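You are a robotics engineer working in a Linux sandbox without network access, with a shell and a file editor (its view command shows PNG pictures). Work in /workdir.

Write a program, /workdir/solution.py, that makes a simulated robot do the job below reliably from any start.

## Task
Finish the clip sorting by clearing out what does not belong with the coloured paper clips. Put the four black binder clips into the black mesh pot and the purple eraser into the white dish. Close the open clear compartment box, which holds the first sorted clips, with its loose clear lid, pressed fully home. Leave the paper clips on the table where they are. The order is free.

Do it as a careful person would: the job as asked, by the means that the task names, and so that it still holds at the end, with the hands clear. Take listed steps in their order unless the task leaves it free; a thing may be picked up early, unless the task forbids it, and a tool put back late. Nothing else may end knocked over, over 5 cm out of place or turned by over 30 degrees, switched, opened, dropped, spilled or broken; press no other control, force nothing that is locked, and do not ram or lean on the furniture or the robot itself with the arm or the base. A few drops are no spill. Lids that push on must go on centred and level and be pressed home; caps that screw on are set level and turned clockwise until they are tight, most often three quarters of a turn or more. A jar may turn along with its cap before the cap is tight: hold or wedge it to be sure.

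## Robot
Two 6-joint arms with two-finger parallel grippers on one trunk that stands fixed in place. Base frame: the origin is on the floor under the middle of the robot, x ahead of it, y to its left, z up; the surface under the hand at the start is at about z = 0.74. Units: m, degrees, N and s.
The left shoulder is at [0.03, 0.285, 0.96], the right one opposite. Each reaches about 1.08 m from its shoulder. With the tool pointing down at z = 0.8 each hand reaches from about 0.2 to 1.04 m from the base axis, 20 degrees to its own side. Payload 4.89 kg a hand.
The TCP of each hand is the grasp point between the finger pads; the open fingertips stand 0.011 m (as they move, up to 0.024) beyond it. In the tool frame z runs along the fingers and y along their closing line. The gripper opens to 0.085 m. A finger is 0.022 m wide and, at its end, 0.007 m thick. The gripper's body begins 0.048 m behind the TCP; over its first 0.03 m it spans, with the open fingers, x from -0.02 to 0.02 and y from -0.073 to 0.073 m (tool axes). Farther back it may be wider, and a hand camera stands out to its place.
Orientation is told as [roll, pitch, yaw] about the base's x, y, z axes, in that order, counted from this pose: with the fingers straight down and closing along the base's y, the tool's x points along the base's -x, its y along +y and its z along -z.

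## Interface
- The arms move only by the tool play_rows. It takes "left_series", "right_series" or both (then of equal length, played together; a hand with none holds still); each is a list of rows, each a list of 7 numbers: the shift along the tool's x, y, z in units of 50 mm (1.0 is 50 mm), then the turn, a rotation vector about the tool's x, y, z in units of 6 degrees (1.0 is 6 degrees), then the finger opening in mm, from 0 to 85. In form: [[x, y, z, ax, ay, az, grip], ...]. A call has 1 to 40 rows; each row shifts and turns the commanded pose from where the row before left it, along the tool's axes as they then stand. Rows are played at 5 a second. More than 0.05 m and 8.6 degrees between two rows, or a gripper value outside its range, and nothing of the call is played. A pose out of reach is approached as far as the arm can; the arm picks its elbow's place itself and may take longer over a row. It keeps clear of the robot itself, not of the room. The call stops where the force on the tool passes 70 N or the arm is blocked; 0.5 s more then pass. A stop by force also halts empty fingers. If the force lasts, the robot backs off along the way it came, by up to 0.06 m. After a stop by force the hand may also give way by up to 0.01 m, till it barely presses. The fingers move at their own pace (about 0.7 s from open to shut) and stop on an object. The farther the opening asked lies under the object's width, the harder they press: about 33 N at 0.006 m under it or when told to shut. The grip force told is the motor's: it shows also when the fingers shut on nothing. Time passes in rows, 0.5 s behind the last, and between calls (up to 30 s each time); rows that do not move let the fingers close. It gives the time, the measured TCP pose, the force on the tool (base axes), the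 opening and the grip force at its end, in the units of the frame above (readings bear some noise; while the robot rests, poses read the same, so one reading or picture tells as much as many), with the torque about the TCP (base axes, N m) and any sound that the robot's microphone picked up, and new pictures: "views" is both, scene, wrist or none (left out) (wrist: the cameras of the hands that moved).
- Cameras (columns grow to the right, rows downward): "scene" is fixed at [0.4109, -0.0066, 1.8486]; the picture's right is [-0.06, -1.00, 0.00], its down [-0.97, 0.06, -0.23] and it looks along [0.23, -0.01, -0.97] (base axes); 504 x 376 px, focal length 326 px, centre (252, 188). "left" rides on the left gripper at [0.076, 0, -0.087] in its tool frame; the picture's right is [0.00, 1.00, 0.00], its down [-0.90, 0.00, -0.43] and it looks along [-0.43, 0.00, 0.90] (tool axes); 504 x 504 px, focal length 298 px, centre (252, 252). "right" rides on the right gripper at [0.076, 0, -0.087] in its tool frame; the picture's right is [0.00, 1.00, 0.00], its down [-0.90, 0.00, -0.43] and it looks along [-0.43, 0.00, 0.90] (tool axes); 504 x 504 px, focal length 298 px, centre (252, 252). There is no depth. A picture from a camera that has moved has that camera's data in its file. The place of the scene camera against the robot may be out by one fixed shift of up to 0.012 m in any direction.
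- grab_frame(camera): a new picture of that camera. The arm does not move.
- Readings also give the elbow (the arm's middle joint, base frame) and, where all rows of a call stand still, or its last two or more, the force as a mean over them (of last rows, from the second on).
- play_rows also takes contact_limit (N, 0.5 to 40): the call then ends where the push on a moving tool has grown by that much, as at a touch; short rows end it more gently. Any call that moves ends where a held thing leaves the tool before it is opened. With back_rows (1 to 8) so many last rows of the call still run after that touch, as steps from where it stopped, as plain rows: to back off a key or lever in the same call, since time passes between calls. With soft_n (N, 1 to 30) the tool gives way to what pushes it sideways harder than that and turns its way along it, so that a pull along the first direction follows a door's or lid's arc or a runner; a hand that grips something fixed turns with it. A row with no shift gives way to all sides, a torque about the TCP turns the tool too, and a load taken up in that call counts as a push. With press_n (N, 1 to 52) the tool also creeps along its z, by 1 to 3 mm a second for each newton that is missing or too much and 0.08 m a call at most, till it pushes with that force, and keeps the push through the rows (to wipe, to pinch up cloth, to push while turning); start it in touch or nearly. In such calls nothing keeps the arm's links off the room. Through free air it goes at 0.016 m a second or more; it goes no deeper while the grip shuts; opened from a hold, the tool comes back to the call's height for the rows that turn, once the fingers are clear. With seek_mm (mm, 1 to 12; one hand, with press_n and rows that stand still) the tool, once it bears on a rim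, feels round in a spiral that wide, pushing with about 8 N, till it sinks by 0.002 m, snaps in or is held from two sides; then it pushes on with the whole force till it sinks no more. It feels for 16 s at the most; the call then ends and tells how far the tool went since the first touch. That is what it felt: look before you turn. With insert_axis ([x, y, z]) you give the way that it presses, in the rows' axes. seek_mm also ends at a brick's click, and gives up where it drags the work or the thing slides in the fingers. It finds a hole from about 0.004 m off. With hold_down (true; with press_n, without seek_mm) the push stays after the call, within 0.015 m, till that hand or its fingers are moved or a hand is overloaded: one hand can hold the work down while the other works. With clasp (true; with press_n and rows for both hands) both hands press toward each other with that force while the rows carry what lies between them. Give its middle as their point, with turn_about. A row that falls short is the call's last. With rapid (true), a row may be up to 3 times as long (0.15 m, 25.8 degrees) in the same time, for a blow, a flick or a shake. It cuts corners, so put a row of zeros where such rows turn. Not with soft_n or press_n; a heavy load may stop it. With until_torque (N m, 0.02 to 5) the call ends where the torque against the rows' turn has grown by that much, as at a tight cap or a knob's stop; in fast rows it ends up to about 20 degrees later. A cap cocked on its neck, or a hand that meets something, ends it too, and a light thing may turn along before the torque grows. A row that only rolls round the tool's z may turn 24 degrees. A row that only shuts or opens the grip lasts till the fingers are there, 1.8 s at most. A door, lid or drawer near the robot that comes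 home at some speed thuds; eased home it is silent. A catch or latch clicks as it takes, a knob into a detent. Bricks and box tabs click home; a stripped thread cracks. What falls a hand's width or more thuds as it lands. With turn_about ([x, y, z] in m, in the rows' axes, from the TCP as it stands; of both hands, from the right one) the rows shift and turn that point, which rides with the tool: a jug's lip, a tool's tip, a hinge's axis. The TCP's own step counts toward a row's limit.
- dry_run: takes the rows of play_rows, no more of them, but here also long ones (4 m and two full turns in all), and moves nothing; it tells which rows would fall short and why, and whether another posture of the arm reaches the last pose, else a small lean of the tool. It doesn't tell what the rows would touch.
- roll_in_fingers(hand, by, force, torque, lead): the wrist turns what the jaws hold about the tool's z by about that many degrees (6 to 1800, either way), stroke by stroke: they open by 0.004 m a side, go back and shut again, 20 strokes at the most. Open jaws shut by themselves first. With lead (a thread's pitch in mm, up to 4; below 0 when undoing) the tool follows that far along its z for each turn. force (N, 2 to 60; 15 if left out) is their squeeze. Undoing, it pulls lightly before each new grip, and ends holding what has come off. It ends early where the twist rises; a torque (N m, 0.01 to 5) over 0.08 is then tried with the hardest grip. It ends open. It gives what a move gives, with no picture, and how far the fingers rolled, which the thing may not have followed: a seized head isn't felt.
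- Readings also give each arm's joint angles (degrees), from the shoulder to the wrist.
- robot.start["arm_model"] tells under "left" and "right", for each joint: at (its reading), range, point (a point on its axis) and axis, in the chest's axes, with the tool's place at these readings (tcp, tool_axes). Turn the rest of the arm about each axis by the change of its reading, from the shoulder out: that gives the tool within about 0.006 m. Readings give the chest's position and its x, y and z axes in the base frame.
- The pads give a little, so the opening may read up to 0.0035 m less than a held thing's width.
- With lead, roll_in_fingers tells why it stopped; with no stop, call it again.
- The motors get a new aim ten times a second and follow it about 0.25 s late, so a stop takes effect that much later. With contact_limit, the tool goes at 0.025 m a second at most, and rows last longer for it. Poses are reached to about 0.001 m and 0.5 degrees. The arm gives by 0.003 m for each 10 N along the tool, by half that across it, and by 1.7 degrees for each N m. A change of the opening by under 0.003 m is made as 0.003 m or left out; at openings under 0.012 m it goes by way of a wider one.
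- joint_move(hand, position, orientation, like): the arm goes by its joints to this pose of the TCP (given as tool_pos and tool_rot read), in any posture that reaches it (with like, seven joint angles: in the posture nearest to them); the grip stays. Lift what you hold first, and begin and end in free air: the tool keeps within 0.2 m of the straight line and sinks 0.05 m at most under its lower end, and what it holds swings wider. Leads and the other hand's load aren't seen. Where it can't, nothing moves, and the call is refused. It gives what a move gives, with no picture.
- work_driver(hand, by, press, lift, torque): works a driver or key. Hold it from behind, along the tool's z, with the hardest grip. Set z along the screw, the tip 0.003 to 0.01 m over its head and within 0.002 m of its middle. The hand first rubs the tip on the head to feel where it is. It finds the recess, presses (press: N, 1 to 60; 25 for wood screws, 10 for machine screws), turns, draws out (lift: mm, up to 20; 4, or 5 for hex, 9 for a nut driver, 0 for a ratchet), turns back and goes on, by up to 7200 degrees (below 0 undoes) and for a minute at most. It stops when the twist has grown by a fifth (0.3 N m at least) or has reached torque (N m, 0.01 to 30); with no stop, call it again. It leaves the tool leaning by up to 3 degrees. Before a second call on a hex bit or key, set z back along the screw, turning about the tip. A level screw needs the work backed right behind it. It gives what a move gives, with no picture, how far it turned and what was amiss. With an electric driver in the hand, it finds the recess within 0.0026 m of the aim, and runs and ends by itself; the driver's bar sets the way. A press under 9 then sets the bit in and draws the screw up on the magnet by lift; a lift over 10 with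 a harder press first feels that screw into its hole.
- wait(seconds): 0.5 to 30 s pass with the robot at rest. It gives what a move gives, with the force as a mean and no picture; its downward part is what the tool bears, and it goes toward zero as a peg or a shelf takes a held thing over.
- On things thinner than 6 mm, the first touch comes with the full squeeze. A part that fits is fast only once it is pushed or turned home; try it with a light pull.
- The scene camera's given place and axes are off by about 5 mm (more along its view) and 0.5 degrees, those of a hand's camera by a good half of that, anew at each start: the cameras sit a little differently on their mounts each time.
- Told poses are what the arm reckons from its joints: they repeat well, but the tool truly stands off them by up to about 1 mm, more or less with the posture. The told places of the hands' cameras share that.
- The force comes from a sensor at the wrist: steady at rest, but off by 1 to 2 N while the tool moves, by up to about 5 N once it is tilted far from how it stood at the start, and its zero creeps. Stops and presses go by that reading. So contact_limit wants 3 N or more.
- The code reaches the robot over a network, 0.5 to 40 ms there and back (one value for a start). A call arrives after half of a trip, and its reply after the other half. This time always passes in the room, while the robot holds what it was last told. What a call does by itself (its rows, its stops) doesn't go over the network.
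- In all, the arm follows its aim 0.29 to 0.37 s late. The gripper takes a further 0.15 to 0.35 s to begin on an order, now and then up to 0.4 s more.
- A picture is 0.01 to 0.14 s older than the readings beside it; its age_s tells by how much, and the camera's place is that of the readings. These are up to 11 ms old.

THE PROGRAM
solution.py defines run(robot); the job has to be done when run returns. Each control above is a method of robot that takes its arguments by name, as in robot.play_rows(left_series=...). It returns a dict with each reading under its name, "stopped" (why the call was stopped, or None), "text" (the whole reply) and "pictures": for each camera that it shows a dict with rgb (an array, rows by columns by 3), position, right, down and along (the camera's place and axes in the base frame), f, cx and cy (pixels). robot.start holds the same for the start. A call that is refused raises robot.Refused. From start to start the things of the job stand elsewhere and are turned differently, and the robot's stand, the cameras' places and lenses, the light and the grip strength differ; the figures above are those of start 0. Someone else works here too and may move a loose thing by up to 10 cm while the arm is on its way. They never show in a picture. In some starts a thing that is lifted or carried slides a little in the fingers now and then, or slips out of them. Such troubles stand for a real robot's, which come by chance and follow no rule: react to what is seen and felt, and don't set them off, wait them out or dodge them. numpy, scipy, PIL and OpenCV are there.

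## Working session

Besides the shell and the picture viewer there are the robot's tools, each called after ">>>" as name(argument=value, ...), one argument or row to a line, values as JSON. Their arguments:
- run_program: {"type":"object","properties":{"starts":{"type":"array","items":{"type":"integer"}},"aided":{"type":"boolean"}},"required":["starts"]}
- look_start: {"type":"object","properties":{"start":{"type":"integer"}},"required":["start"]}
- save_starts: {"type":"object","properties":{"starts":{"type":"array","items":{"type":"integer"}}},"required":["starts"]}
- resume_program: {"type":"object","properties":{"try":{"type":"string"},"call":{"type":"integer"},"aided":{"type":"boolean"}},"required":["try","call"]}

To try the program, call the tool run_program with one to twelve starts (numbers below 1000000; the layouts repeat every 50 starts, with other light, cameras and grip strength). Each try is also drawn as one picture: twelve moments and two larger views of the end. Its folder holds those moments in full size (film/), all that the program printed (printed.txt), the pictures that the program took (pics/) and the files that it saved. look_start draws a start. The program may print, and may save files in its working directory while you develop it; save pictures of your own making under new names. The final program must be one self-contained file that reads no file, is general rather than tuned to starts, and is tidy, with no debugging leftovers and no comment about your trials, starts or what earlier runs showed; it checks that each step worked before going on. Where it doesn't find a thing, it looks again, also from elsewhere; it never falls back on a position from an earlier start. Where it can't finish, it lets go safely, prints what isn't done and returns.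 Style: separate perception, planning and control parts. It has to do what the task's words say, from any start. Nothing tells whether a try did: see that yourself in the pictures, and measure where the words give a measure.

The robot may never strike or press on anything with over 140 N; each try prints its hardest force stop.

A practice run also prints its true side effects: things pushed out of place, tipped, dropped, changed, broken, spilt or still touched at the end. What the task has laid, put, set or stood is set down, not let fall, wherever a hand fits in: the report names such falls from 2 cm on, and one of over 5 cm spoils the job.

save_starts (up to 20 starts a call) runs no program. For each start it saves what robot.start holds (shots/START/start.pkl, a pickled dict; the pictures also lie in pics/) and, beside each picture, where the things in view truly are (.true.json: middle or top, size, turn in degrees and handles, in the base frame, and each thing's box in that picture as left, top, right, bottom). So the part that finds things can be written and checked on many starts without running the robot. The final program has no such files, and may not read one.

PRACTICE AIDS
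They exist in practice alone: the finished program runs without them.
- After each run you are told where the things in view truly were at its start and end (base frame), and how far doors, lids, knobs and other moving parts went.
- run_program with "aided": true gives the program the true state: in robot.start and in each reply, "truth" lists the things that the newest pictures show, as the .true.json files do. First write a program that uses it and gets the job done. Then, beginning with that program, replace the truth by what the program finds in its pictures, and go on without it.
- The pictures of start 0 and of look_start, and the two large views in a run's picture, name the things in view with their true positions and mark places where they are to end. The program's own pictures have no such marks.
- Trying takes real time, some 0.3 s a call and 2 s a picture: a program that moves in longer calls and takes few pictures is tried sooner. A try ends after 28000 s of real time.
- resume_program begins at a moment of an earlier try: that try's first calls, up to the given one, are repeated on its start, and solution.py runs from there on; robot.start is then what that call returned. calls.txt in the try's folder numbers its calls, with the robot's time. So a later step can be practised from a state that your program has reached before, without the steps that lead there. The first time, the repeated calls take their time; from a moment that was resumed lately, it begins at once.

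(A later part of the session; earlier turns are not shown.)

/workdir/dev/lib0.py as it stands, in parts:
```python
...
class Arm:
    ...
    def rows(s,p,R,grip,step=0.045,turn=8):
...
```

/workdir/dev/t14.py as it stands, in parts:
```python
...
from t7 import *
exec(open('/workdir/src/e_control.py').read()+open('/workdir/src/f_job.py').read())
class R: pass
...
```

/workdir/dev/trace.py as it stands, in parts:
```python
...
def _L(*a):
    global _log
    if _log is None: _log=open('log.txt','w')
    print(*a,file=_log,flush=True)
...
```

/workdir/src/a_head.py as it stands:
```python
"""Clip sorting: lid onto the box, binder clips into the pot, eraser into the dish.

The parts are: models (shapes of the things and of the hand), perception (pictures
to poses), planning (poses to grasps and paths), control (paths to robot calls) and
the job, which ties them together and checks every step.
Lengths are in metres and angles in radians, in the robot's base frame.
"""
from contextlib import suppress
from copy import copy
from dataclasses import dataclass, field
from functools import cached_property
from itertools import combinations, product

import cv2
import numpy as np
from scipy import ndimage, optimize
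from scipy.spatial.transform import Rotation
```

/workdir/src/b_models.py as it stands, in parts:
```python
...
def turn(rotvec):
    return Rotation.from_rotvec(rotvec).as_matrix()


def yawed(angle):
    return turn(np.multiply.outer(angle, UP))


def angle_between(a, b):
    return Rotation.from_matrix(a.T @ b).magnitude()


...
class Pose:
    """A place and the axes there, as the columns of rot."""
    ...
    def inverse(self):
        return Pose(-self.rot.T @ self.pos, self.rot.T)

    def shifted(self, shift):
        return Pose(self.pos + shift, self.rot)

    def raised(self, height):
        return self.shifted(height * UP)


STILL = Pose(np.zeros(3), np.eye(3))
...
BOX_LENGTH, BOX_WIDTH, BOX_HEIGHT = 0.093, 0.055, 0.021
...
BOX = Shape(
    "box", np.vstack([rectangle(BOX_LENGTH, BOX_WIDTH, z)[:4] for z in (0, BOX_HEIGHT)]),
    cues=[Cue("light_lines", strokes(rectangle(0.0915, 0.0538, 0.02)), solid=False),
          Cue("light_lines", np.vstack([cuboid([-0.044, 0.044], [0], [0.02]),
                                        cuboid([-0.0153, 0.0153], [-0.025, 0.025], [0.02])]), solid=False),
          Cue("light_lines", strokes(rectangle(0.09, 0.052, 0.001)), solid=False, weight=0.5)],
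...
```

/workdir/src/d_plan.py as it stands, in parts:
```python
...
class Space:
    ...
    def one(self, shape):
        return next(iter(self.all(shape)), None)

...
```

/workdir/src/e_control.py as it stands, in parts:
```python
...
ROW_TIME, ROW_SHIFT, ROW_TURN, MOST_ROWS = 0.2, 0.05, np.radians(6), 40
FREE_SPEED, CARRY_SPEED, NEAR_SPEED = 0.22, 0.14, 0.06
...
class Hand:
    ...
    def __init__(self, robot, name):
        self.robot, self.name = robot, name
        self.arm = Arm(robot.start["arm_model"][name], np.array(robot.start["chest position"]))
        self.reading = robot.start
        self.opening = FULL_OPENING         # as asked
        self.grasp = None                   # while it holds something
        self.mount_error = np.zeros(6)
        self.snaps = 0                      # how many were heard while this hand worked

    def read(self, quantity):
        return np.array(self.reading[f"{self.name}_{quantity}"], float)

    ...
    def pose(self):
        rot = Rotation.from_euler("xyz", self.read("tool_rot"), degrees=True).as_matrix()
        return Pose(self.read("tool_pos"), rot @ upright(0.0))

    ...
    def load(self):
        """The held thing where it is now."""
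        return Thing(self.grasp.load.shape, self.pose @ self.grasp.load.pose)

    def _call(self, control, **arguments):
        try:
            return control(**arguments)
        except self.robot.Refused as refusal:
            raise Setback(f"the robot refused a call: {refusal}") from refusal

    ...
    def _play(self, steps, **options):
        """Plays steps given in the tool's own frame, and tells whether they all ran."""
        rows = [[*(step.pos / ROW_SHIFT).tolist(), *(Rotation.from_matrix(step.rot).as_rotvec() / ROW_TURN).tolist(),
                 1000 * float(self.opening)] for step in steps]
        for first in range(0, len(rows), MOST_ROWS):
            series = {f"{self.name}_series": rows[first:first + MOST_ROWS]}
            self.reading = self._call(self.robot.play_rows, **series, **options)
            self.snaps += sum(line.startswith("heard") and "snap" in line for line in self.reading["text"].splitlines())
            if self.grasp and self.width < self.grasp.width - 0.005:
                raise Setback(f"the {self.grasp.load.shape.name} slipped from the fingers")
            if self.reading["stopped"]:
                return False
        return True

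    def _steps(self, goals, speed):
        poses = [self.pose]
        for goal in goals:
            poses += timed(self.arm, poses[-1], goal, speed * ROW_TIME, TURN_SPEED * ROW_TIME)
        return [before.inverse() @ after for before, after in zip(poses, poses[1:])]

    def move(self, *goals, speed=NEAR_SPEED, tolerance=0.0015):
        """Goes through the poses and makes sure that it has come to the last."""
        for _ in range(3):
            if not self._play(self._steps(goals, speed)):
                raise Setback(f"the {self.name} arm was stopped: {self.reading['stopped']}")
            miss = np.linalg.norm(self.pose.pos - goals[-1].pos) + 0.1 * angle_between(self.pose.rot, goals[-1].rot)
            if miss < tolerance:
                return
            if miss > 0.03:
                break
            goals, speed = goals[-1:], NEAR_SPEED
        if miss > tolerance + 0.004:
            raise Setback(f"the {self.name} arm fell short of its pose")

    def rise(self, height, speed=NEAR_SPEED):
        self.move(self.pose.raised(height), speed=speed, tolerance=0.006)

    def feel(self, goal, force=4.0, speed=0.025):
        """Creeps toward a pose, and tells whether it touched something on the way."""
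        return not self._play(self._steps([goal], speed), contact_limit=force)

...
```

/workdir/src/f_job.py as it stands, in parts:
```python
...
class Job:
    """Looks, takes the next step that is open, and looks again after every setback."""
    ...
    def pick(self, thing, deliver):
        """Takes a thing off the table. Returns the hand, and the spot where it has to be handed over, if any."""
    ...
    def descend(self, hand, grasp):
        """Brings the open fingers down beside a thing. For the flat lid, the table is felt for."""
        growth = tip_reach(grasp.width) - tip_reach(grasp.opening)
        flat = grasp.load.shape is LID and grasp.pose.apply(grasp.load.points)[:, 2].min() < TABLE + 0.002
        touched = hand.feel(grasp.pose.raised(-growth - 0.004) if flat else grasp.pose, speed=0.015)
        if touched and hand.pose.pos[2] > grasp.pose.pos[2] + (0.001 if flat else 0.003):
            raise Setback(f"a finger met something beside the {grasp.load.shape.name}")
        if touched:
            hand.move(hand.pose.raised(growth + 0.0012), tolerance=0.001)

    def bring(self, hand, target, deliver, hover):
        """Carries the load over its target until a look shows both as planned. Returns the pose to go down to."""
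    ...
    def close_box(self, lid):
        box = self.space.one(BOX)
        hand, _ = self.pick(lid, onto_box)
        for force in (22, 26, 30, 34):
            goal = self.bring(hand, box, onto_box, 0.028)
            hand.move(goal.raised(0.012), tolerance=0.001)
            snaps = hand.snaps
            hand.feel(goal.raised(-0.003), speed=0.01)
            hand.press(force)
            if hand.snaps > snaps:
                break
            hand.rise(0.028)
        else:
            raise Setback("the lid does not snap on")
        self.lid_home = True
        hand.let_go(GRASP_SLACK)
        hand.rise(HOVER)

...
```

```bash
cd /workdir; grep -h "stopped in" runs/011_start55/log.txt | head -1 | cut -c150-; python3 - <<'E'
def sub(p,*pairs):
    s=open(p).read()
    for a,b in pairs:
        assert s.count(a)==1,(p,a,s.count(a))
        s=s.replace(a,b)
    open(p,'w').write(s)
sub('/workdir/src/e_control.py',
('''        self.reading = robot.start
''','''        self.reading = robot.start
        self.aim = self.pose                # the commanded pose, from which rows go on
'''),
('''            series = {f"{self.name}_series": rows[first:first + MOST_ROWS]}
            self.reading = self._call(self.robot.play_rows, **series, **options)
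''','''            series = {f"{self.name}_series": rows[first:first + MOST_ROWS]}
            self.reading = self._call(self.robot.play_rows, **series, **options)
            self.aim = reduce(Pose.__matmul__, steps[first:first + MOST_ROWS], self.aim)
            if self.reading["stopped"] or "press_n" in options or self.miss(self.aim) > 0.003:
                self.aim = self.pose
'''),
("poses = [self.pose]","poses = [self.aim]"),
('''    def _call(self''','''    def miss(self, goal):
        return np.linalg.norm(self.pose.pos - goal.pos) + 0.05 * angle_between(self.pose.rot, goal.rot)

    def _call(self'''),
('''            miss = np.linalg.norm(self.pose.pos - goals[-1].pos) + 0.1 * angle_between(self.pose.rot, goals[-1].rot)
            if miss < tolerance:
                return
            if miss > 0.03:
                break
            goals, speed = goals[-1:], NEAR_SPEED
        if miss > tolerance + 0.004:''','''            if not tolerance < self.miss(goals[-1]) < 0.03:
                break
            self.aim, goals, speed = self.pose, goals[-1:], NEAR_SPEED
        if self.miss(goals[-1]) > tolerance + 0.004:'''),
("tolerance=0.0015):","tolerance=0.002):"))
sub('/workdir/src/a_head.py',("import cached_property","import cached_property, reduce"))
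sub('/workdir/src/f_job.py',("hand.pose.raised(growth + 0.0012), tolerance=0.001)","hand.pose.raised(growth + 0.0012))"),("goal.raised(0.012), tolerance=0.001)","goal.raised(0.012))"))
E
cat > dev/x_lid.py <<'E'
class _End(Exception): pass
def _cb(self,lid):
    box=self.space.one(BOX);hand,_=self.pick(lid,onto_box);n=hand.name
    def home(): return self.bring(hand,box,onto_box,0.028)
    def rel(goal): return (box.pose.rot.T@(hand.pose.pos-goal.pos)*1000).round(1)
    def FM(): return np.concatenate([box.pose.rot.T@hand.read('contact_force'),box.pose.rot.T@hand.read('moment')])
    goal=home();R=box.pose.rot
    for d in [(0,0),(0,.8),(0,-.8),(0,1.6),(0,-1.6),(.8,0),(-.8,0),(1.6,0),(-1.6,0),(2.5,0),(0,2.5),(0,0)]:
        g=goal.shifted(R@[*d,0]/1000);hand.move(g.raised(0.007));hand._play([STILL]*3);f0=FM()
        hand.feel(g.raised(-0.003),force=3,speed=0.005);r=rel(goal);f1=FM()-f0
        _L('X',d,r,'F',f1[:3].round(1),'M',f1[3:].round(2),hand.reading['text'].split('\n')[0][:0]);hand.move(g.raised(0.007))
    for d in [(0,2),(2,0),(-2,-2),(0,-3),(3,1)]:
        goal=home();R=box.pose.rot;_L('X box',box.pose.pos.round(4),'load',hand.grasp.load.pose.pos.round(4))
        g=goal.shifted(R@[*d,0]/1000);hand.move(g.raised(0.007));hand.feel(g.raised(-0.003),force=3,speed=0.005);r=rel(goal)
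        hand._play([STILL]*3,press_n=9,seek_mm=4);_L('X seek',d,r,'->',rel(goal),[l for l in hand.reading['text'].split('\n') if not l.startswith((n,'time','right','chest'))])
        hand.move(goal.raised(0.028))
    home();_L('X box',box.pose.pos.round(4),'load',hand.grasp.load.pose.pos.round(4))
    raise _End
Job.close_box=_cb
_run2=run
def run(robot):
    try:_run2(robot)
    except _End: pass
E
cat dev/build.sh; cat dev/trace.py dev/x_lid.py > /tmp/x.py; dev/build.sh /tmp/x.py
```

```text
18 (left hand): the force on the tool changed by as much as was asked; the  
#!/bin/bash
cd /workdir; cat src/[a-f]*.py $1 > solution.py; python3 -c "import solution" && wc -l solution.py
1547 solution.py
```

>>> run_program(
  starts=[55,57],
  aided=true,
)

```text
start 55: the program ran to its end; ended at 304 s after 130 calls; force stops 0; side effects: clip box/cap is still touched; picture: runs/013_start55/film.png
truly, at the start (base frame, m): compartment box middle [0.49, 0.053, 0.75], turned -90.0 degrees; binder clip middle [0.907, -0.124, 0.748], turned -42.0 degrees; pen pot middle [0.494, -0.271, 0.789], turned 116.0 degrees; binder clip middle [0.806, -0.081, 0.748], turned 123.0 degrees; binder clip middle [0.85, 0.18, 0.748], turned -149.0 degrees; binder clip middle [0.613, -0.03, 0.748], turned 21.0 degrees; eraser middle [0.724, -0.094, 0.746], turned -2.0 degrees; weighing dish middle [1.042, -0.246, 0.752], turned 127.0 degrees; tare key middle [0.718, -0.375, 0.757], slid to -0.0 (shut 0.0, open 0.002); power key middle [0.718, -0.295, 0.757], slid to -0.0 (shut 0.0, open 0.002); counting scale middle [0.76, -0.335, 0.751], turned -90.0 degrees; paper clip middle [0.503, 0.08, 0.743], turned -90.0 degrees; paper clip middle [0.477, 0.081, 0.743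], turned -90.0 degrees; pick-up magnet middle [0.75, -0.56, 0.77], turned -90.0 degrees; paper clip middle [0.503, 0.019, 0.743], turned -90.0 degrees; paper clip middle [0.477, 0.019, 0.743], turned -90.0 degrees
truly, at the end (base frame, m): compartment box middle [0.49, 0.048, 0.75], turned -91.0 degrees; binder clip middle [0.907, -0.124, 0.748], turned -42.0 degrees; pen pot middle [0.494, -0.271, 0.789], turned 116.0 degrees; binder clip middle [0.806, -0.081, 0.748], turned 123.0 degrees; binder clip middle [0.85, 0.18, 0.748], turned -149.0 degrees; binder clip middle [0.613, -0.03, 0.748], turned 21.0 degrees; eraser middle [0.724, -0.094, 0.746], turned -2.0 degrees; weighing dish middle [1.042, -0.246, 0.752], turned 127.0 degrees; box lid middle [0.49, 0.046, 0.788], turned -91.0 degrees; paper clip middle [0.504, 0.075, 0.743], turned -91.0 degrees; paper clip middle [0.477, 0.076, 0.743], turned -91.0 degrees; paper clip middle [0.502, 0.014, 0.743], turned -91.0 degrees; paper clip middle [0.475, 0.014, 0.743], turned -91.0 degrees; power key middle [0.718, -0.295, 0.757], slid to -0.0 (shut 0.0, open 0.002)
truly, parts that move: tare key slides from 0 (shut) to 2 (open) mm: -0 at the start, -0 to -0 on the way, -0 at the end; power key slides from 0 (shut) to 2 (open) mm: -0 at the start, -0 to -0 on the way, -0 at the end; blue-edged board turns from 4 (shut) to -50 (open) degrees: 0 at the start, 0 to 0 on the way, 0 at the end

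start 57: the program ran to its end; ended at 567 s after 252 calls; force stops 0; side effects: clip box/cap is still touched; picture: runs/013_start57/film.png
truly, at the start (base frame, m): compartment box middle [0.44, 0.103, 0.75], turned -90.0 degrees; binder clip middle [0.826, -0.116, 0.748], turned 76.0 degrees; pen pot middle [0.532, -0.344, 0.789], turned -12.0 degrees; binder clip middle [0.75, -0.01, 0.748], turned -60.0 degrees; binder clip middle [0.778, 0.22, 0.748], turned 6.0 degrees; binder clip middle [0.668, 0.019, 0.748], turned 86.0 degrees; eraser middle [0.928, 0.18, 0.746], turned 155.0 degrees; weighing dish middle [0.954, -0.203, 0.752], turned -134.0 degrees; paper clip middle [0.453, 0.131, 0.743], turned -90.0 degrees; paper clip middle [0.427, 0.131, 0.743], turned -90.0 degrees; power key middle [0.668, -0.245, 0.757], slid to -0.0 (shut 0.0, open 0.002); tare key middle [0.668, -0.325, 0.757], slid to -0.0 (shut 0.0, open 0.002); paper clip middle [0.453, 0.069, 0.743], turned -90.0 degrees; paper clip middle [0.427, 0.069, 0.743], turned -90.0 degrees; box lid middle [0.49, -0.06, 0.743], turned -90.0 degrees; counting scale middle [0.71, -0.285, 0.751], turned -90.0 degrees
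truly, at the end (base frame, m): compartment box middle [0.443, 0.098, 0.75], turned -92.0 degrees; pen pot middle [0.532, -0.344, 0.789], turned -12.0 degrees; binder clip middle [0.532, -0.33, 0.757], turned -71.0 degrees; binder clip middle [0.526, -0.349, 0.775], turned -43.0 degrees; binder clip middle [0.537, -0.349, 0.769], turned 47.0 degrees; eraser middle [0.953, -0.202, 0.762], turned 151.0 degrees; weighing dish middle [0.953, -0.202, 0.752], turned -134.0 degrees; box lid middle [0.443, 0.097, 0.787], turned -92.0 degrees; paper clip middle [0.431, 0.126, 0.743], turned -91.0 degrees; paper clip middle [0.458, 0.125, 0.743], turned -92.0 degrees; paper clip middle [0.429, 0.065, 0.743], turned -91.0 degrees; paper clip middle [0.456, 0.064, 0.743], turned -91.0 degrees; power key middle [0.668, -0.245, 0.757], slid to -0.0 (shut 0.0, open 0.002)
truly, parts that move: power key slides from 0 (shut) to 2 (open) mm: -0 at the start, -0 to -0 on the way, -0 at the end; tare key slides from 0 (shut) to 2 (open) mm: -0 at the start, -0 to -0 on the way, -0 at the end; blue-edged board turns from 4 (shut) to -50 (open) degrees: 0 at the start, 0 to 0 on the way, 0 at the end; wide cable flap turns from 0 (shut) to 100 (open) degrees: -0 at the start, -0 to -0 on the way, -0 at the end; narrow cable flap turns from 0 (shut) to 100 (open) degrees: -0 at the start, -0 to -0 on the way, -0 at the end
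```

```bash
cd /workdir; for s in 55 57; do grep "^X\|SETB" runs/013_start$s/log.txt | sed 's/  */ /g' | cut -c1-420; done
```

```text
X (0, 0) [0.3 0.5 4.8] F [-0.4 0.4 1.1] M [-0.09 -0.08 0. ] 
X (0, 0.8) [-0.1 0.6 4.8] F [-0.4 -0.1 1. ] M [ 0. -0.06 -0.02] 
X (0, -0.8) [ 0.2 -0.9 1.5] F [-0. 0.1 1.3] M [-0.03 0.01 0.04] 
X (0, 1.6) [-0.1 2.4 5.2] F [-0.6 -0. 1. ] M [ 0.01 -0.06 0. ] 
X (0, -1.6) [-0.2 -2.1 5. ] F [ 0. -0.1 0.6] M [ 0.02 0.01 -0.01] 
X (0.8, 0) [0.9 0.4 4.6] F [-0.3 0.2 0.8] M [-0.05 -0.03 -0.03] 
X (-0.8, 0) [-0.8 -0.6 4.9] F [-0.3 0.3 1.5] M [-0.03 -0.07 0. ] 
X (1.6, 0) [1.3 0.3 4.7] F [-0.3 0.3 1.5] M [-0.08 -0.04 -0.02] 
X (-1.6, 0) [-1.5 -0.1 5. ] F [-0.6 -0.5 1.2] M [ 0.06 -0.07 -0.01] 
X (2.5, 0) [2.9 0.4 4.5] F [-0.1 0.1 1.3] M [-0.05 -0.01 0.02] 
X (0, 2.5) [-0.1 2.4 4.7] F [-0.4 0.4 1.3] M [-0.07 -0.04 0.01] 
X (0, 0) [-0.1 -0.5 4.3] F [-0.1 -0.2 1.8] M [-0.01 -0.01 0.01] 
X box [0.4917 0.0499 0.74 ] load [-0. -0.0007 0.0204]
X seek (0, 2) [0.1 2.2 4. ] -> [-0.7 2. 3.2] ['the left tool went since the first touch: [-0.0003, -0.0008, -0.0002]']
X box [0.4917 0.0492 0.74 ] load [ 0.0002 -0.0007 0.0199]
X seek (2, 0) [ 1.8 -0.2 3.8] -> [1.4 0.7 1.7] ['the left tool went since the first touch: [-0.0011, -0.0001, -0.0015]']
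X box [0.4909 0.0479 0.74 ] load [-0.0001 -0.0007 0.0201]
X seek (-2, -2) [-1.7 -1.6 4.5] -> [-3. -2. 3.5] ['the left tool went since the first touch: [0.0002, -0.0011, -0.0001]']
X box [0.4907 0.047 0.74 ] load [ 0.0004 -0.0007 0.0198]
X seek (0, -3) [-0.2 -3.4 4.3] -> [-1.7 -3.4 3.7] ['the left tool went since the first touch: [0.0, -0.0013, -0.0001]']
X box [0.49 0.0461 0.74 ] load [-0.0001 -0.0006 0.0202]
X seek (3, 1) [3.4 1.1 4.7] -> [2. 0.9 3.4] ['the left tool went since the first touch: [0.0001, -0.0015, -0.0001]']
X box [0.49 0.0446 0.74 ] load [ 0. -0.0008 0.0197]
X (0, 0) [ 0.1 -0.5 4.8] F [-0.1 -0.8 0.1] M [0.08 0.01 0.01] 
X (0, 0.8) [-0.3 0.7 5.1] F [0.2 0.1 1.7] M [-0.02 0.05 0. ] 
X (0, -0.8) [ 0.5 -0.6 4.9] F [-0.2 -0.5 0.7] M [0.04 0.02 0. ] 
X (0, 1.6) [0.3 1.5 5.2] F [0.5 0.6 0.5] M [-0.13 0.08 0. ] 
X (0, -1.6) [-0.3 -2.1 4.9] F [ 0.2 -0.2 0. ] M [0.03 0.06 0.01] 
X (0.8, 0) [0.7 0.6 4.9] F [0.5 0.4 1.6] M [-0.06 0.1 0.01] 
X (-0.8, 0) [-0.6 -0.1 5. ] F [0.7 0.7 0.3] M [-0.12 0.12 0.01] 
X (1.6, 0) [ 1.3 -0.3 5.1] F [ 0.4 -0.1 1.7] M [ 0.02 0.11 -0.01] 
X (-1.6, 0) [-1.5 0.3 4.8] F [-0.5 0.2 1.3] M [-0.07 -0.06 0. ] 
X (2.5, 0) [ 2.1 -0.3 4.7] F [-0.2 -0.4 0.7] M [0.04 0.01 0.01] 
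X (0, 2.5) [0.2 2.8 4.7] F [-0.2 0.7 0.1] M [-0.1 -0.04 0. ] 
X (0, 0) [0.1 0.2 5. ] F [-0.2 -0. 0.2] M [ 0. -0.02 0. ] 
X box [0.4418 0.098 0.74 ] load [ 0.001 -0.0005 0.0199]
X seek (0, 2) [0. 1.3 4.4] -> [ 3.3 -4.1 0.9] ['the left tool went since the first touch: [0.0047, 0.0035, -0.0028]']
X box [0.4451 0.1011 0.74 ] load [ 0.001 -0.0006 0.0196]
X seek (2, 0) [ 1.7 -0.3 3.6] -> [ 0.4 -0.6 2.9] ['the left tool went since the first touch: [0.0003, -0.0012, -0.0006]']
X box [0.4447 0.0987 0.74 ] load [ 0.001 -0.0005 0.0194]
X seek (-2, -2) [-1.4 -1.7 5.4] -> [-2.9 -1.5 4.5] ['the left tool went since the first touch: [-0.0003, -0.0014, -0.0001]']
X box [0.4445 0.0979 0.74 ] load [ 0.0008 -0.0005 0.0196]
X seek (0, -3) [ 0.2 -2.9 5.2] -> [-0.9 -3. 4.2] ['the left tool went since the first touch: [0.0001, -0.0011, -0.0001]']
X box [0.4443 0.0968 0.74 ] load [ 0.0011 -0.0004 0.0197]
X seek (3, 1) [3.6 1.3 4.4] -> [2. 2. 4.5] ['the left tool went since the first touch: [-0.0006, -0.0014, 0.0]']
X box [0.444 0.0952 0.74 ] load [ 0.0012 -0.0007 0.0197]
```

```bash
cd /workdir; grep "^search\|STOCK" runs/013_start57/log.txt | head -14 | cut -c1-200; cat > dev/x_lid.py <<'E'
class _End(Exception): pass
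def _cb(self,lid):
    box=self.space.one(BOX);hand,_=self.pick(lid,onto_box);rng=np.random.default_rng(1)
    for k in range(12):
        goal=self.bring(hand,box,onto_box,0.028);seat=goal@hand.grasp.load.pose
        sg=np.array([(1,1),(-1,-1),(1,-1),(-1,1)][k%4]);err=np.append(rng.uniform(-1,1,2)/1000,0);dy=np.radians(rng.uniform(-0.7,0.7))
        seat=seat@Pose(err,yawed(dy))
        corner=np.array([*(sg*[BOX_LENGTH/2,BOX_WIDTH/2]),0.0048])
        def P(s,d,h):
            rot=turn(s*np.radians([-5.5*sg[1],3*sg[0],0]))
            return seat@Pose(corner-rot@corner+[*(sg*d),h],rot)@hand.grasp.load.pose.inverse()
        hand.move(P(1,.0025,.008));t1=hand.feel(P(1,.0025,-.003),force=3,speed=0.005)
        h=hand.pose.pos[2]-P(1,.0025,0).pos[2];up=h+0.0014
        hand.move(P(1,.0025,up),P(1,-.0015,up),speed=0.006)
        if k<6: t2=hand.feel(P(0,-.0045,up),force=4,speed=0.003)
        else: t2=hand.feel(P(0,-.003,up),force=4,speed=0.0015)
        h2=hand.pose.pos[2]-goal.pos[2]
        t3=hand.feel(hand.pose.raised(-0.005),force=3,speed=0.005)
        _L('X',k,sg,(err*1000).round(1),round(np.degrees(dy),1),'corner',t1,round(h*1000,1),'level',t2,round(h2*1000,1),'seat',t3,round((hand.pose.pos[2]-goal.pos[2])*1000,1),'box',box.pose.pos.round(4)[:2],'load',(hand.grasp.load.pose.pos*1000).round(1),np.degrees(hand.grasp.load.pose.rot[2,:2]).round(1))
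        hand.rise(0.028)
    raise _End
Job.close_box=_cb
_run2=run
def run(robot):
    try:_run2(robot)
    except _End: pass
E
cat dev/trace.py dev/x_lid.py > /tmp/x.py; dev/build.sh /tmp/x.py
```

```text
search pot [([0.53, -0.34], 0.89)] 1.1s
search dish [([0.96, -0.2], 0.93), ([0.72, -0.72], 0.83)] 0.6s
search box [([0.44, 0.1], 0.76), ([0.73, -0.74], 0.72)] 4.9s
search eraser [([0.93, 0.18], 0.98), ([0.95, 0.17], 0.73)] 2.9s
search lid [] 3.9s
search binder clip [([0.84, -0.12], 0.8), ([0.78, 0.2], 0.79), ([0.68, 0.02], 0.78), ([1.29, -0.0], 0.72), ([0.74, -0.02], 0.71), ([1.28, 0.22], 0.7)] 15.6s
STOCK 29s 
search pot [([0.53, -0.34], 0.72)] 0.0s
search binder clip [([0.68, 0.02], 0.74)] 0.8s
search pot [([0.53, -0.34], 0.87)] 0.9s
search dish [([0.95, -0.2], 0.99), ([0.72, -0.72], 0.81), ([0.73, -0.75], 0.66)] 0.5s
search box [([0.44, 0.1], 0.77), ([0.73, -0.74], 0.76), ([0.73, -0.71], 0.62)] 4.5s
search lid [([0.49, -0.06], 0.79)] 3.3s
search binder clip [([1.28, 0.26], 0.75), ([1.28, -0.0], 0.68)] 11.7s
1550 solution.py
```

>>> run_program(
  starts=[55,56],
  aided=true,
)

```text
start 55: the program ran to its end; ended at 327 s after 139 calls; force stops 0; side effects: clip box/cap is still touched; picture: runs/014_start55/film.png
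truly, at the start (base frame, m): compartment box middle [0.49, 0.053, 0.75], turned -90.0 degrees; binder clip middle [0.907, -0.124, 0.748], turned -42.0 degrees; pen pot middle [0.494, -0.271, 0.789], turned 116.0 degrees; binder clip middle [0.806, -0.081, 0.748], turned 123.0 degrees; binder clip middle [0.85, 0.18, 0.748], turned -149.0 degrees; binder clip middle [0.613, -0.03, 0.748], turned 21.0 degrees; eraser middle [0.724, -0.094, 0.746], turned -2.0 degrees; weighing dish middle [1.042, -0.246, 0.752], turned 127.0 degrees; tare key middle [0.718, -0.375, 0.757], slid to -0.0 (shut 0.0, open 0.002); power key middle [0.718, -0.295, 0.757], slid to -0.0 (shut 0.0, open 0.002); counting scale middle [0.76, -0.335, 0.751], turned -90.0 degrees; paper clip middle [0.503, 0.08, 0.743], turned -90.0 degrees; paper clip middle [0.477, 0.081, 0.743], turned -90.0 degrees; pick-up magnet middle [0.75, -0.56, 0.77], turned -90.0 degrees; paper clip middle [0.503, 0.019, 0.743], turned -90.0 degrees; paper clip middle [0.477, 0.019, 0.743], turned -90.0 degrees
truly, at the end (base frame, m): compartment box middle [0.49, 0.057, 0.75], turned -88.0 degrees; binder clip middle [0.907, -0.124, 0.748], turned -42.0 degrees; pen pot middle [0.494, -0.271, 0.789], turned 116.0 degrees; binder clip middle [0.806, -0.081, 0.748], turned 123.0 degrees; binder clip middle [0.85, 0.18, 0.748], turned -149.0 degrees; binder clip middle [0.613, -0.03, 0.748], turned 21.0 degrees; eraser middle [0.724, -0.094, 0.746], turned -2.0 degrees; weighing dish middle [1.042, -0.246, 0.752], turned 127.0 degrees; box lid middle [0.49, 0.055, 0.789], turned -88.0 degrees; paper clip middle [0.475, 0.084, 0.743], turned -88.0 degrees; paper clip middle [0.503, 0.086, 0.743], turned -88.0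 degrees; paper clip middle [0.479, 0.023, 0.743], turned -86.0 degrees; paper clip middle [0.507, 0.025, 0.743], turned -86.0 degrees; power key middle [0.718, -0.295, 0.757], slid to -0.0 (shut 0.0, open 0.002)
truly, parts that move: tare key slides from 0 (shut) to 2 (open) mm: -0 at the start, -0 to -0 on the way, -0 at the end; power key slides from 0 (shut) to 2 (open) mm: -0 at the start, -0 to -0 on the way, -0 at the end; blue-edged board turns from 4 (shut) to -50 (open) degrees: 0 at the start, 0 to 0 on the way, 0 at the end

start 56: the program ran to its end; ended at 332 s after 139 calls; force stops 0; side effects: clip box/cap is still touched; picture: runs/014_start56/film.png
truly, at the start (base frame, m): compartment box middle [0.34, 0.053, 0.75], turned -90.0 degrees; binder clip middle [0.727, -0.156, 0.748], turned 111.0 degrees; pen pot middle [0.58, -0.18, 0.789], turned 142.0 degrees; binder clip middle [0.65, -0.06, 0.748], turned -60.0 degrees; binder clip middle [0.655, 0.152, 0.748], turned 122.0 degrees; binder clip middle [0.556, -0.018, 0.748], turned 36.0 degrees; eraser middle [0.791, 0.188, 0.746], turned -38.0 degrees; weighing dish middle [0.92, -0.192, 0.752], turned -108.0 degrees; tare key middle [0.568, -0.375, 0.757], slid to -0.0 (shut 0.0, open 0.002); counting scale middle [0.61, -0.335, 0.751], turned -90.0 degrees; power key middle [0.568, -0.295, 0.757], slid to -0.0 (shut 0.0, open 0.002); short cardboard screen middle [0.888, -0.546, 0.935], turned -90.0 degrees; pick-up magnet middle [0.6, -0.56, 0.77], turned -90.0 degrees; computer mouse middle [0.8, -0.498, 0.763], turned -82.0 degrees; paper clip middle [0.353, 0.081, 0.743], turned -90.0 degrees; paper clip middle [0.753, -0.083, 0.741], turned 1.0 degrees
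truly, at the end (base frame, m): compartment box middle [0.337, 0.052, 0.75], turned -89.0 degrees; binder clip middle [0.727, -0.156, 0.748], turned 111.0 degrees; pen pot middle [0.58, -0.18, 0.789], turned 142.0 degrees; binder clip middle [0.65, -0.06, 0.748], turned -60.0 degrees; binder clip middle [0.655, 0.152, 0.748], turned 122.0 degrees; binder clip middle [0.556, -0.018, 0.748], turned 36.0 degrees; eraser middle [0.791, 0.188, 0.746], turned -38.0 degrees; weighing dish middle [0.92, -0.192, 0.752], turned -108.0 degrees; box lid middle [0.336, 0.046, 0.793], turned -88.0 degrees; paper clip middle [0.323, 0.018, 0.743], turned -89.0 degrees; paper clip middle [0.352, 0.018, 0.743], turned -88.0 degrees; paper clip middle [0.323, 0.08, 0.743], turned -89.0 degrees; paper clip middle [0.351, 0.08, 0.743], turned -89.0 degrees; power key middle [0.568, -0.295, 0.757], slid to -0.0 (shut 0.0, open 0.002)
truly, parts that move: tare key slides from 0 (shut) to 2 (open) mm: -0 at the start, -0 to -0 on the way, -0 at the end; power key slides from 0 (shut) to 2 (open) mm: -0 at the start, -0 to -0 on the way, -0 at the end; blue-edged board turns from 4 (shut) to -50 (open) degrees: 0 at the start, 0 to 0 on the way, 0 at the end
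```

```bash
cd /workdir; for s in 55 56; do grep "^X\|SETB" runs/014_start$s/log.txt | sed 's/  */ /g' | cut -c1-420; done
```

```text
X 0 [1 1] [0. 0.9 0. ] -0.5 corner True -0.3 level False 1.1 seat True 1.2 box [0.4904 0.0504] load [ 0.5 -0.8 20.1] [-0.6 0.1]
X 1 [-1 -1] [ 0.9 -0.4 0. ] -0.1 corner True -1.0 level False 0.7 seat True 0.7 box [0.4936 0.0457] load [ 0.4 -0.5 20.3] [-0.4 0.1]
X 2 [ 1 -1] [ 0.7 -0.2 0. ] 0.1 corner True -0.4 level False 1.5 seat True 1.5 box [0.4902 0.0515] load [ 0.4 -0.8 19.8] [-0.4 0.1]
X 3 [-1 1] [-0.9 0.5 0. ] 0.1 corner True -0.7 level False 1.1 seat True 1.2 box [0.4867 0.047 ] load [ 0.7 -0.8 20.2] [-0.5 0.1]
X 4 [1 1] [-0.3 0.6 0. ] -0.3 corner True -0.4 level False 1.6 seat True 1.5 box [0.49 0.0509] load [ 0.8 -0.8 20.1] [-0.7 0.1]
X 5 [-1 -1] [-0.1 -0.7 0. ] -0.1 corner True -0.4 level False 1.2 seat True 1.3 box [0.4931 0.0467] load [ 0.5 -0.8 19.9] [-0.6 0.1]
X 6 [ 1 -1] [-0.6 -0.5 0. ] 0.4 corner True -0.3 level False 1.9 seat True 1.7 box [0.4894 0.0522] load [ 0.8 -0.6 19.7] [-0.5 0.1]
X 7 [-1 1] [-0.4 -0. 0. ] 0.7 corner True -0.8 level False 1.0 seat True 1.1 box [0.4882 0.0491] load [ 0.5 -0.8 20.1] [-0.5 0.1]
X 8 [1 1] [0.9 0.4 0. ] 0.1 corner True 0.0 level False 1.6 seat True 1.4 box [0.4899 0.0532] load [ 0.2 -0.8 19.9] [-0.7 0.1]
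X 9 [-1 -1] [-0.4 -0.7 0. ] 0.7 corner True -0.9 level False 1.2 seat True 1.1 box [0.492 0.0509] load [ 0.5 -0.7 20.3] [-0.7 0.1]
X 10 [ 1 -1] [ 0. -0.8 0. ] 0.2 corner True -0.8 level False 1.4 seat True 1.5 box [0.4897 0.0533] load [ 0.7 -0.6 19.9] [-0.5 0.1]
X 11 [-1 1] [0.6 0.2 0. ] 0.6 corner True -0.5 level False 1.3 seat True 1.1 box [0.4881 0.051 ] load [ 0.5 -0.7 20.2] [-0.7 0.1]
X 0 [1 1] [0. 0.9 0. ] -0.5 corner False -1.9 level False 0.4 seat True -0.0 box [0.3399 0.0499] load [ 0. 0.2 21.4] [-1.1 -0. ]
X 1 [-1 -1] [ 0.9 -0.4 0. ] -0.1 corner True -2.6 level False -0.4 seat True -0.2 box [0.3436 0.0454] load [ 0.2 0.1 21.5] [-0.9 -0. ]
X 2 [ 1 -1] [ 0.7 -0.2 0. ] 0.1 corner False -2.2 level False -0.4 seat True -0.5 box [0.34 0.0501] load [ 0.6 -0.1 21.7] [-1.2 -0. ]
X 3 [-1 1] [-0.9 0.5 0. ] 0.1 corner True -2.0 level False -0.4 seat True -0.3 box [0.3354 0.0466] load [ 0.4 -0.3 21.3] [-0.6 -0. ]
X 4 [1 1] [-0.3 0.6 0. ] -0.3 corner False -2.4 level False -0.5 seat True -0.4 box [0.3382 0.0504] load [ 0.6 -0.3 21.5] [-0.8 -0. ]
X 5 [-1 -1] [-0.1 -0.7 0. ] -0.1 corner False -2.1 level False -0.2 seat True -0.0 box [0.3413 0.0455] load [ 0.2 -0. 21.3] [-1.2 -0. ]
X 6 [ 1 -1] [-0.6 -0.5 0. ] 0.4 corner False -1.9 level False 0.0 seat True -0.2 box [0.3381 0.0497] load [ 0.4 -0. 21.8] [-1.4 -0. ]
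X 7 [-1 1] [-0.4 -0. 0. ] 0.7 corner True -1.7 level False -0.6 seat True -0.8 box [0.3356 0.0462] load [-0.1 -0.2 21.9] [-1.5 -0. ]
X 8 [1 1] [0.9 0.4 0. ] 0.1 corner False -2.0 level False 0.2 seat True -0.1 box [0.3378 0.0477] load [ 0. -0.3 21.8] [-1.3 -0. ]
X 9 [-1 -1] [-0.4 -0.7 0. ] 0.7 corner False -2.2 level False -0.3 seat True -0.3 box [0.3393 0.0457] load [-0.1 -0.2 21.7] [-1.3 -0. ]
X 10 [ 1 -1] [ 0. -0.8 0. ] 0.2 corner True -2.0 level False 0.3 seat True 0.2 box [0.3369 0.0479] load [ 0.3 0.2 21.7] [-1.4 -0. ]
X 11 [-1 1] [0.6 0.2 0. ] 0.6 corner False -2.5 level True 2.7 seat True 2.8 box [0.3356 0.0443] load [-0.1 0.2 22. ] [-1.5 -0. ]
```

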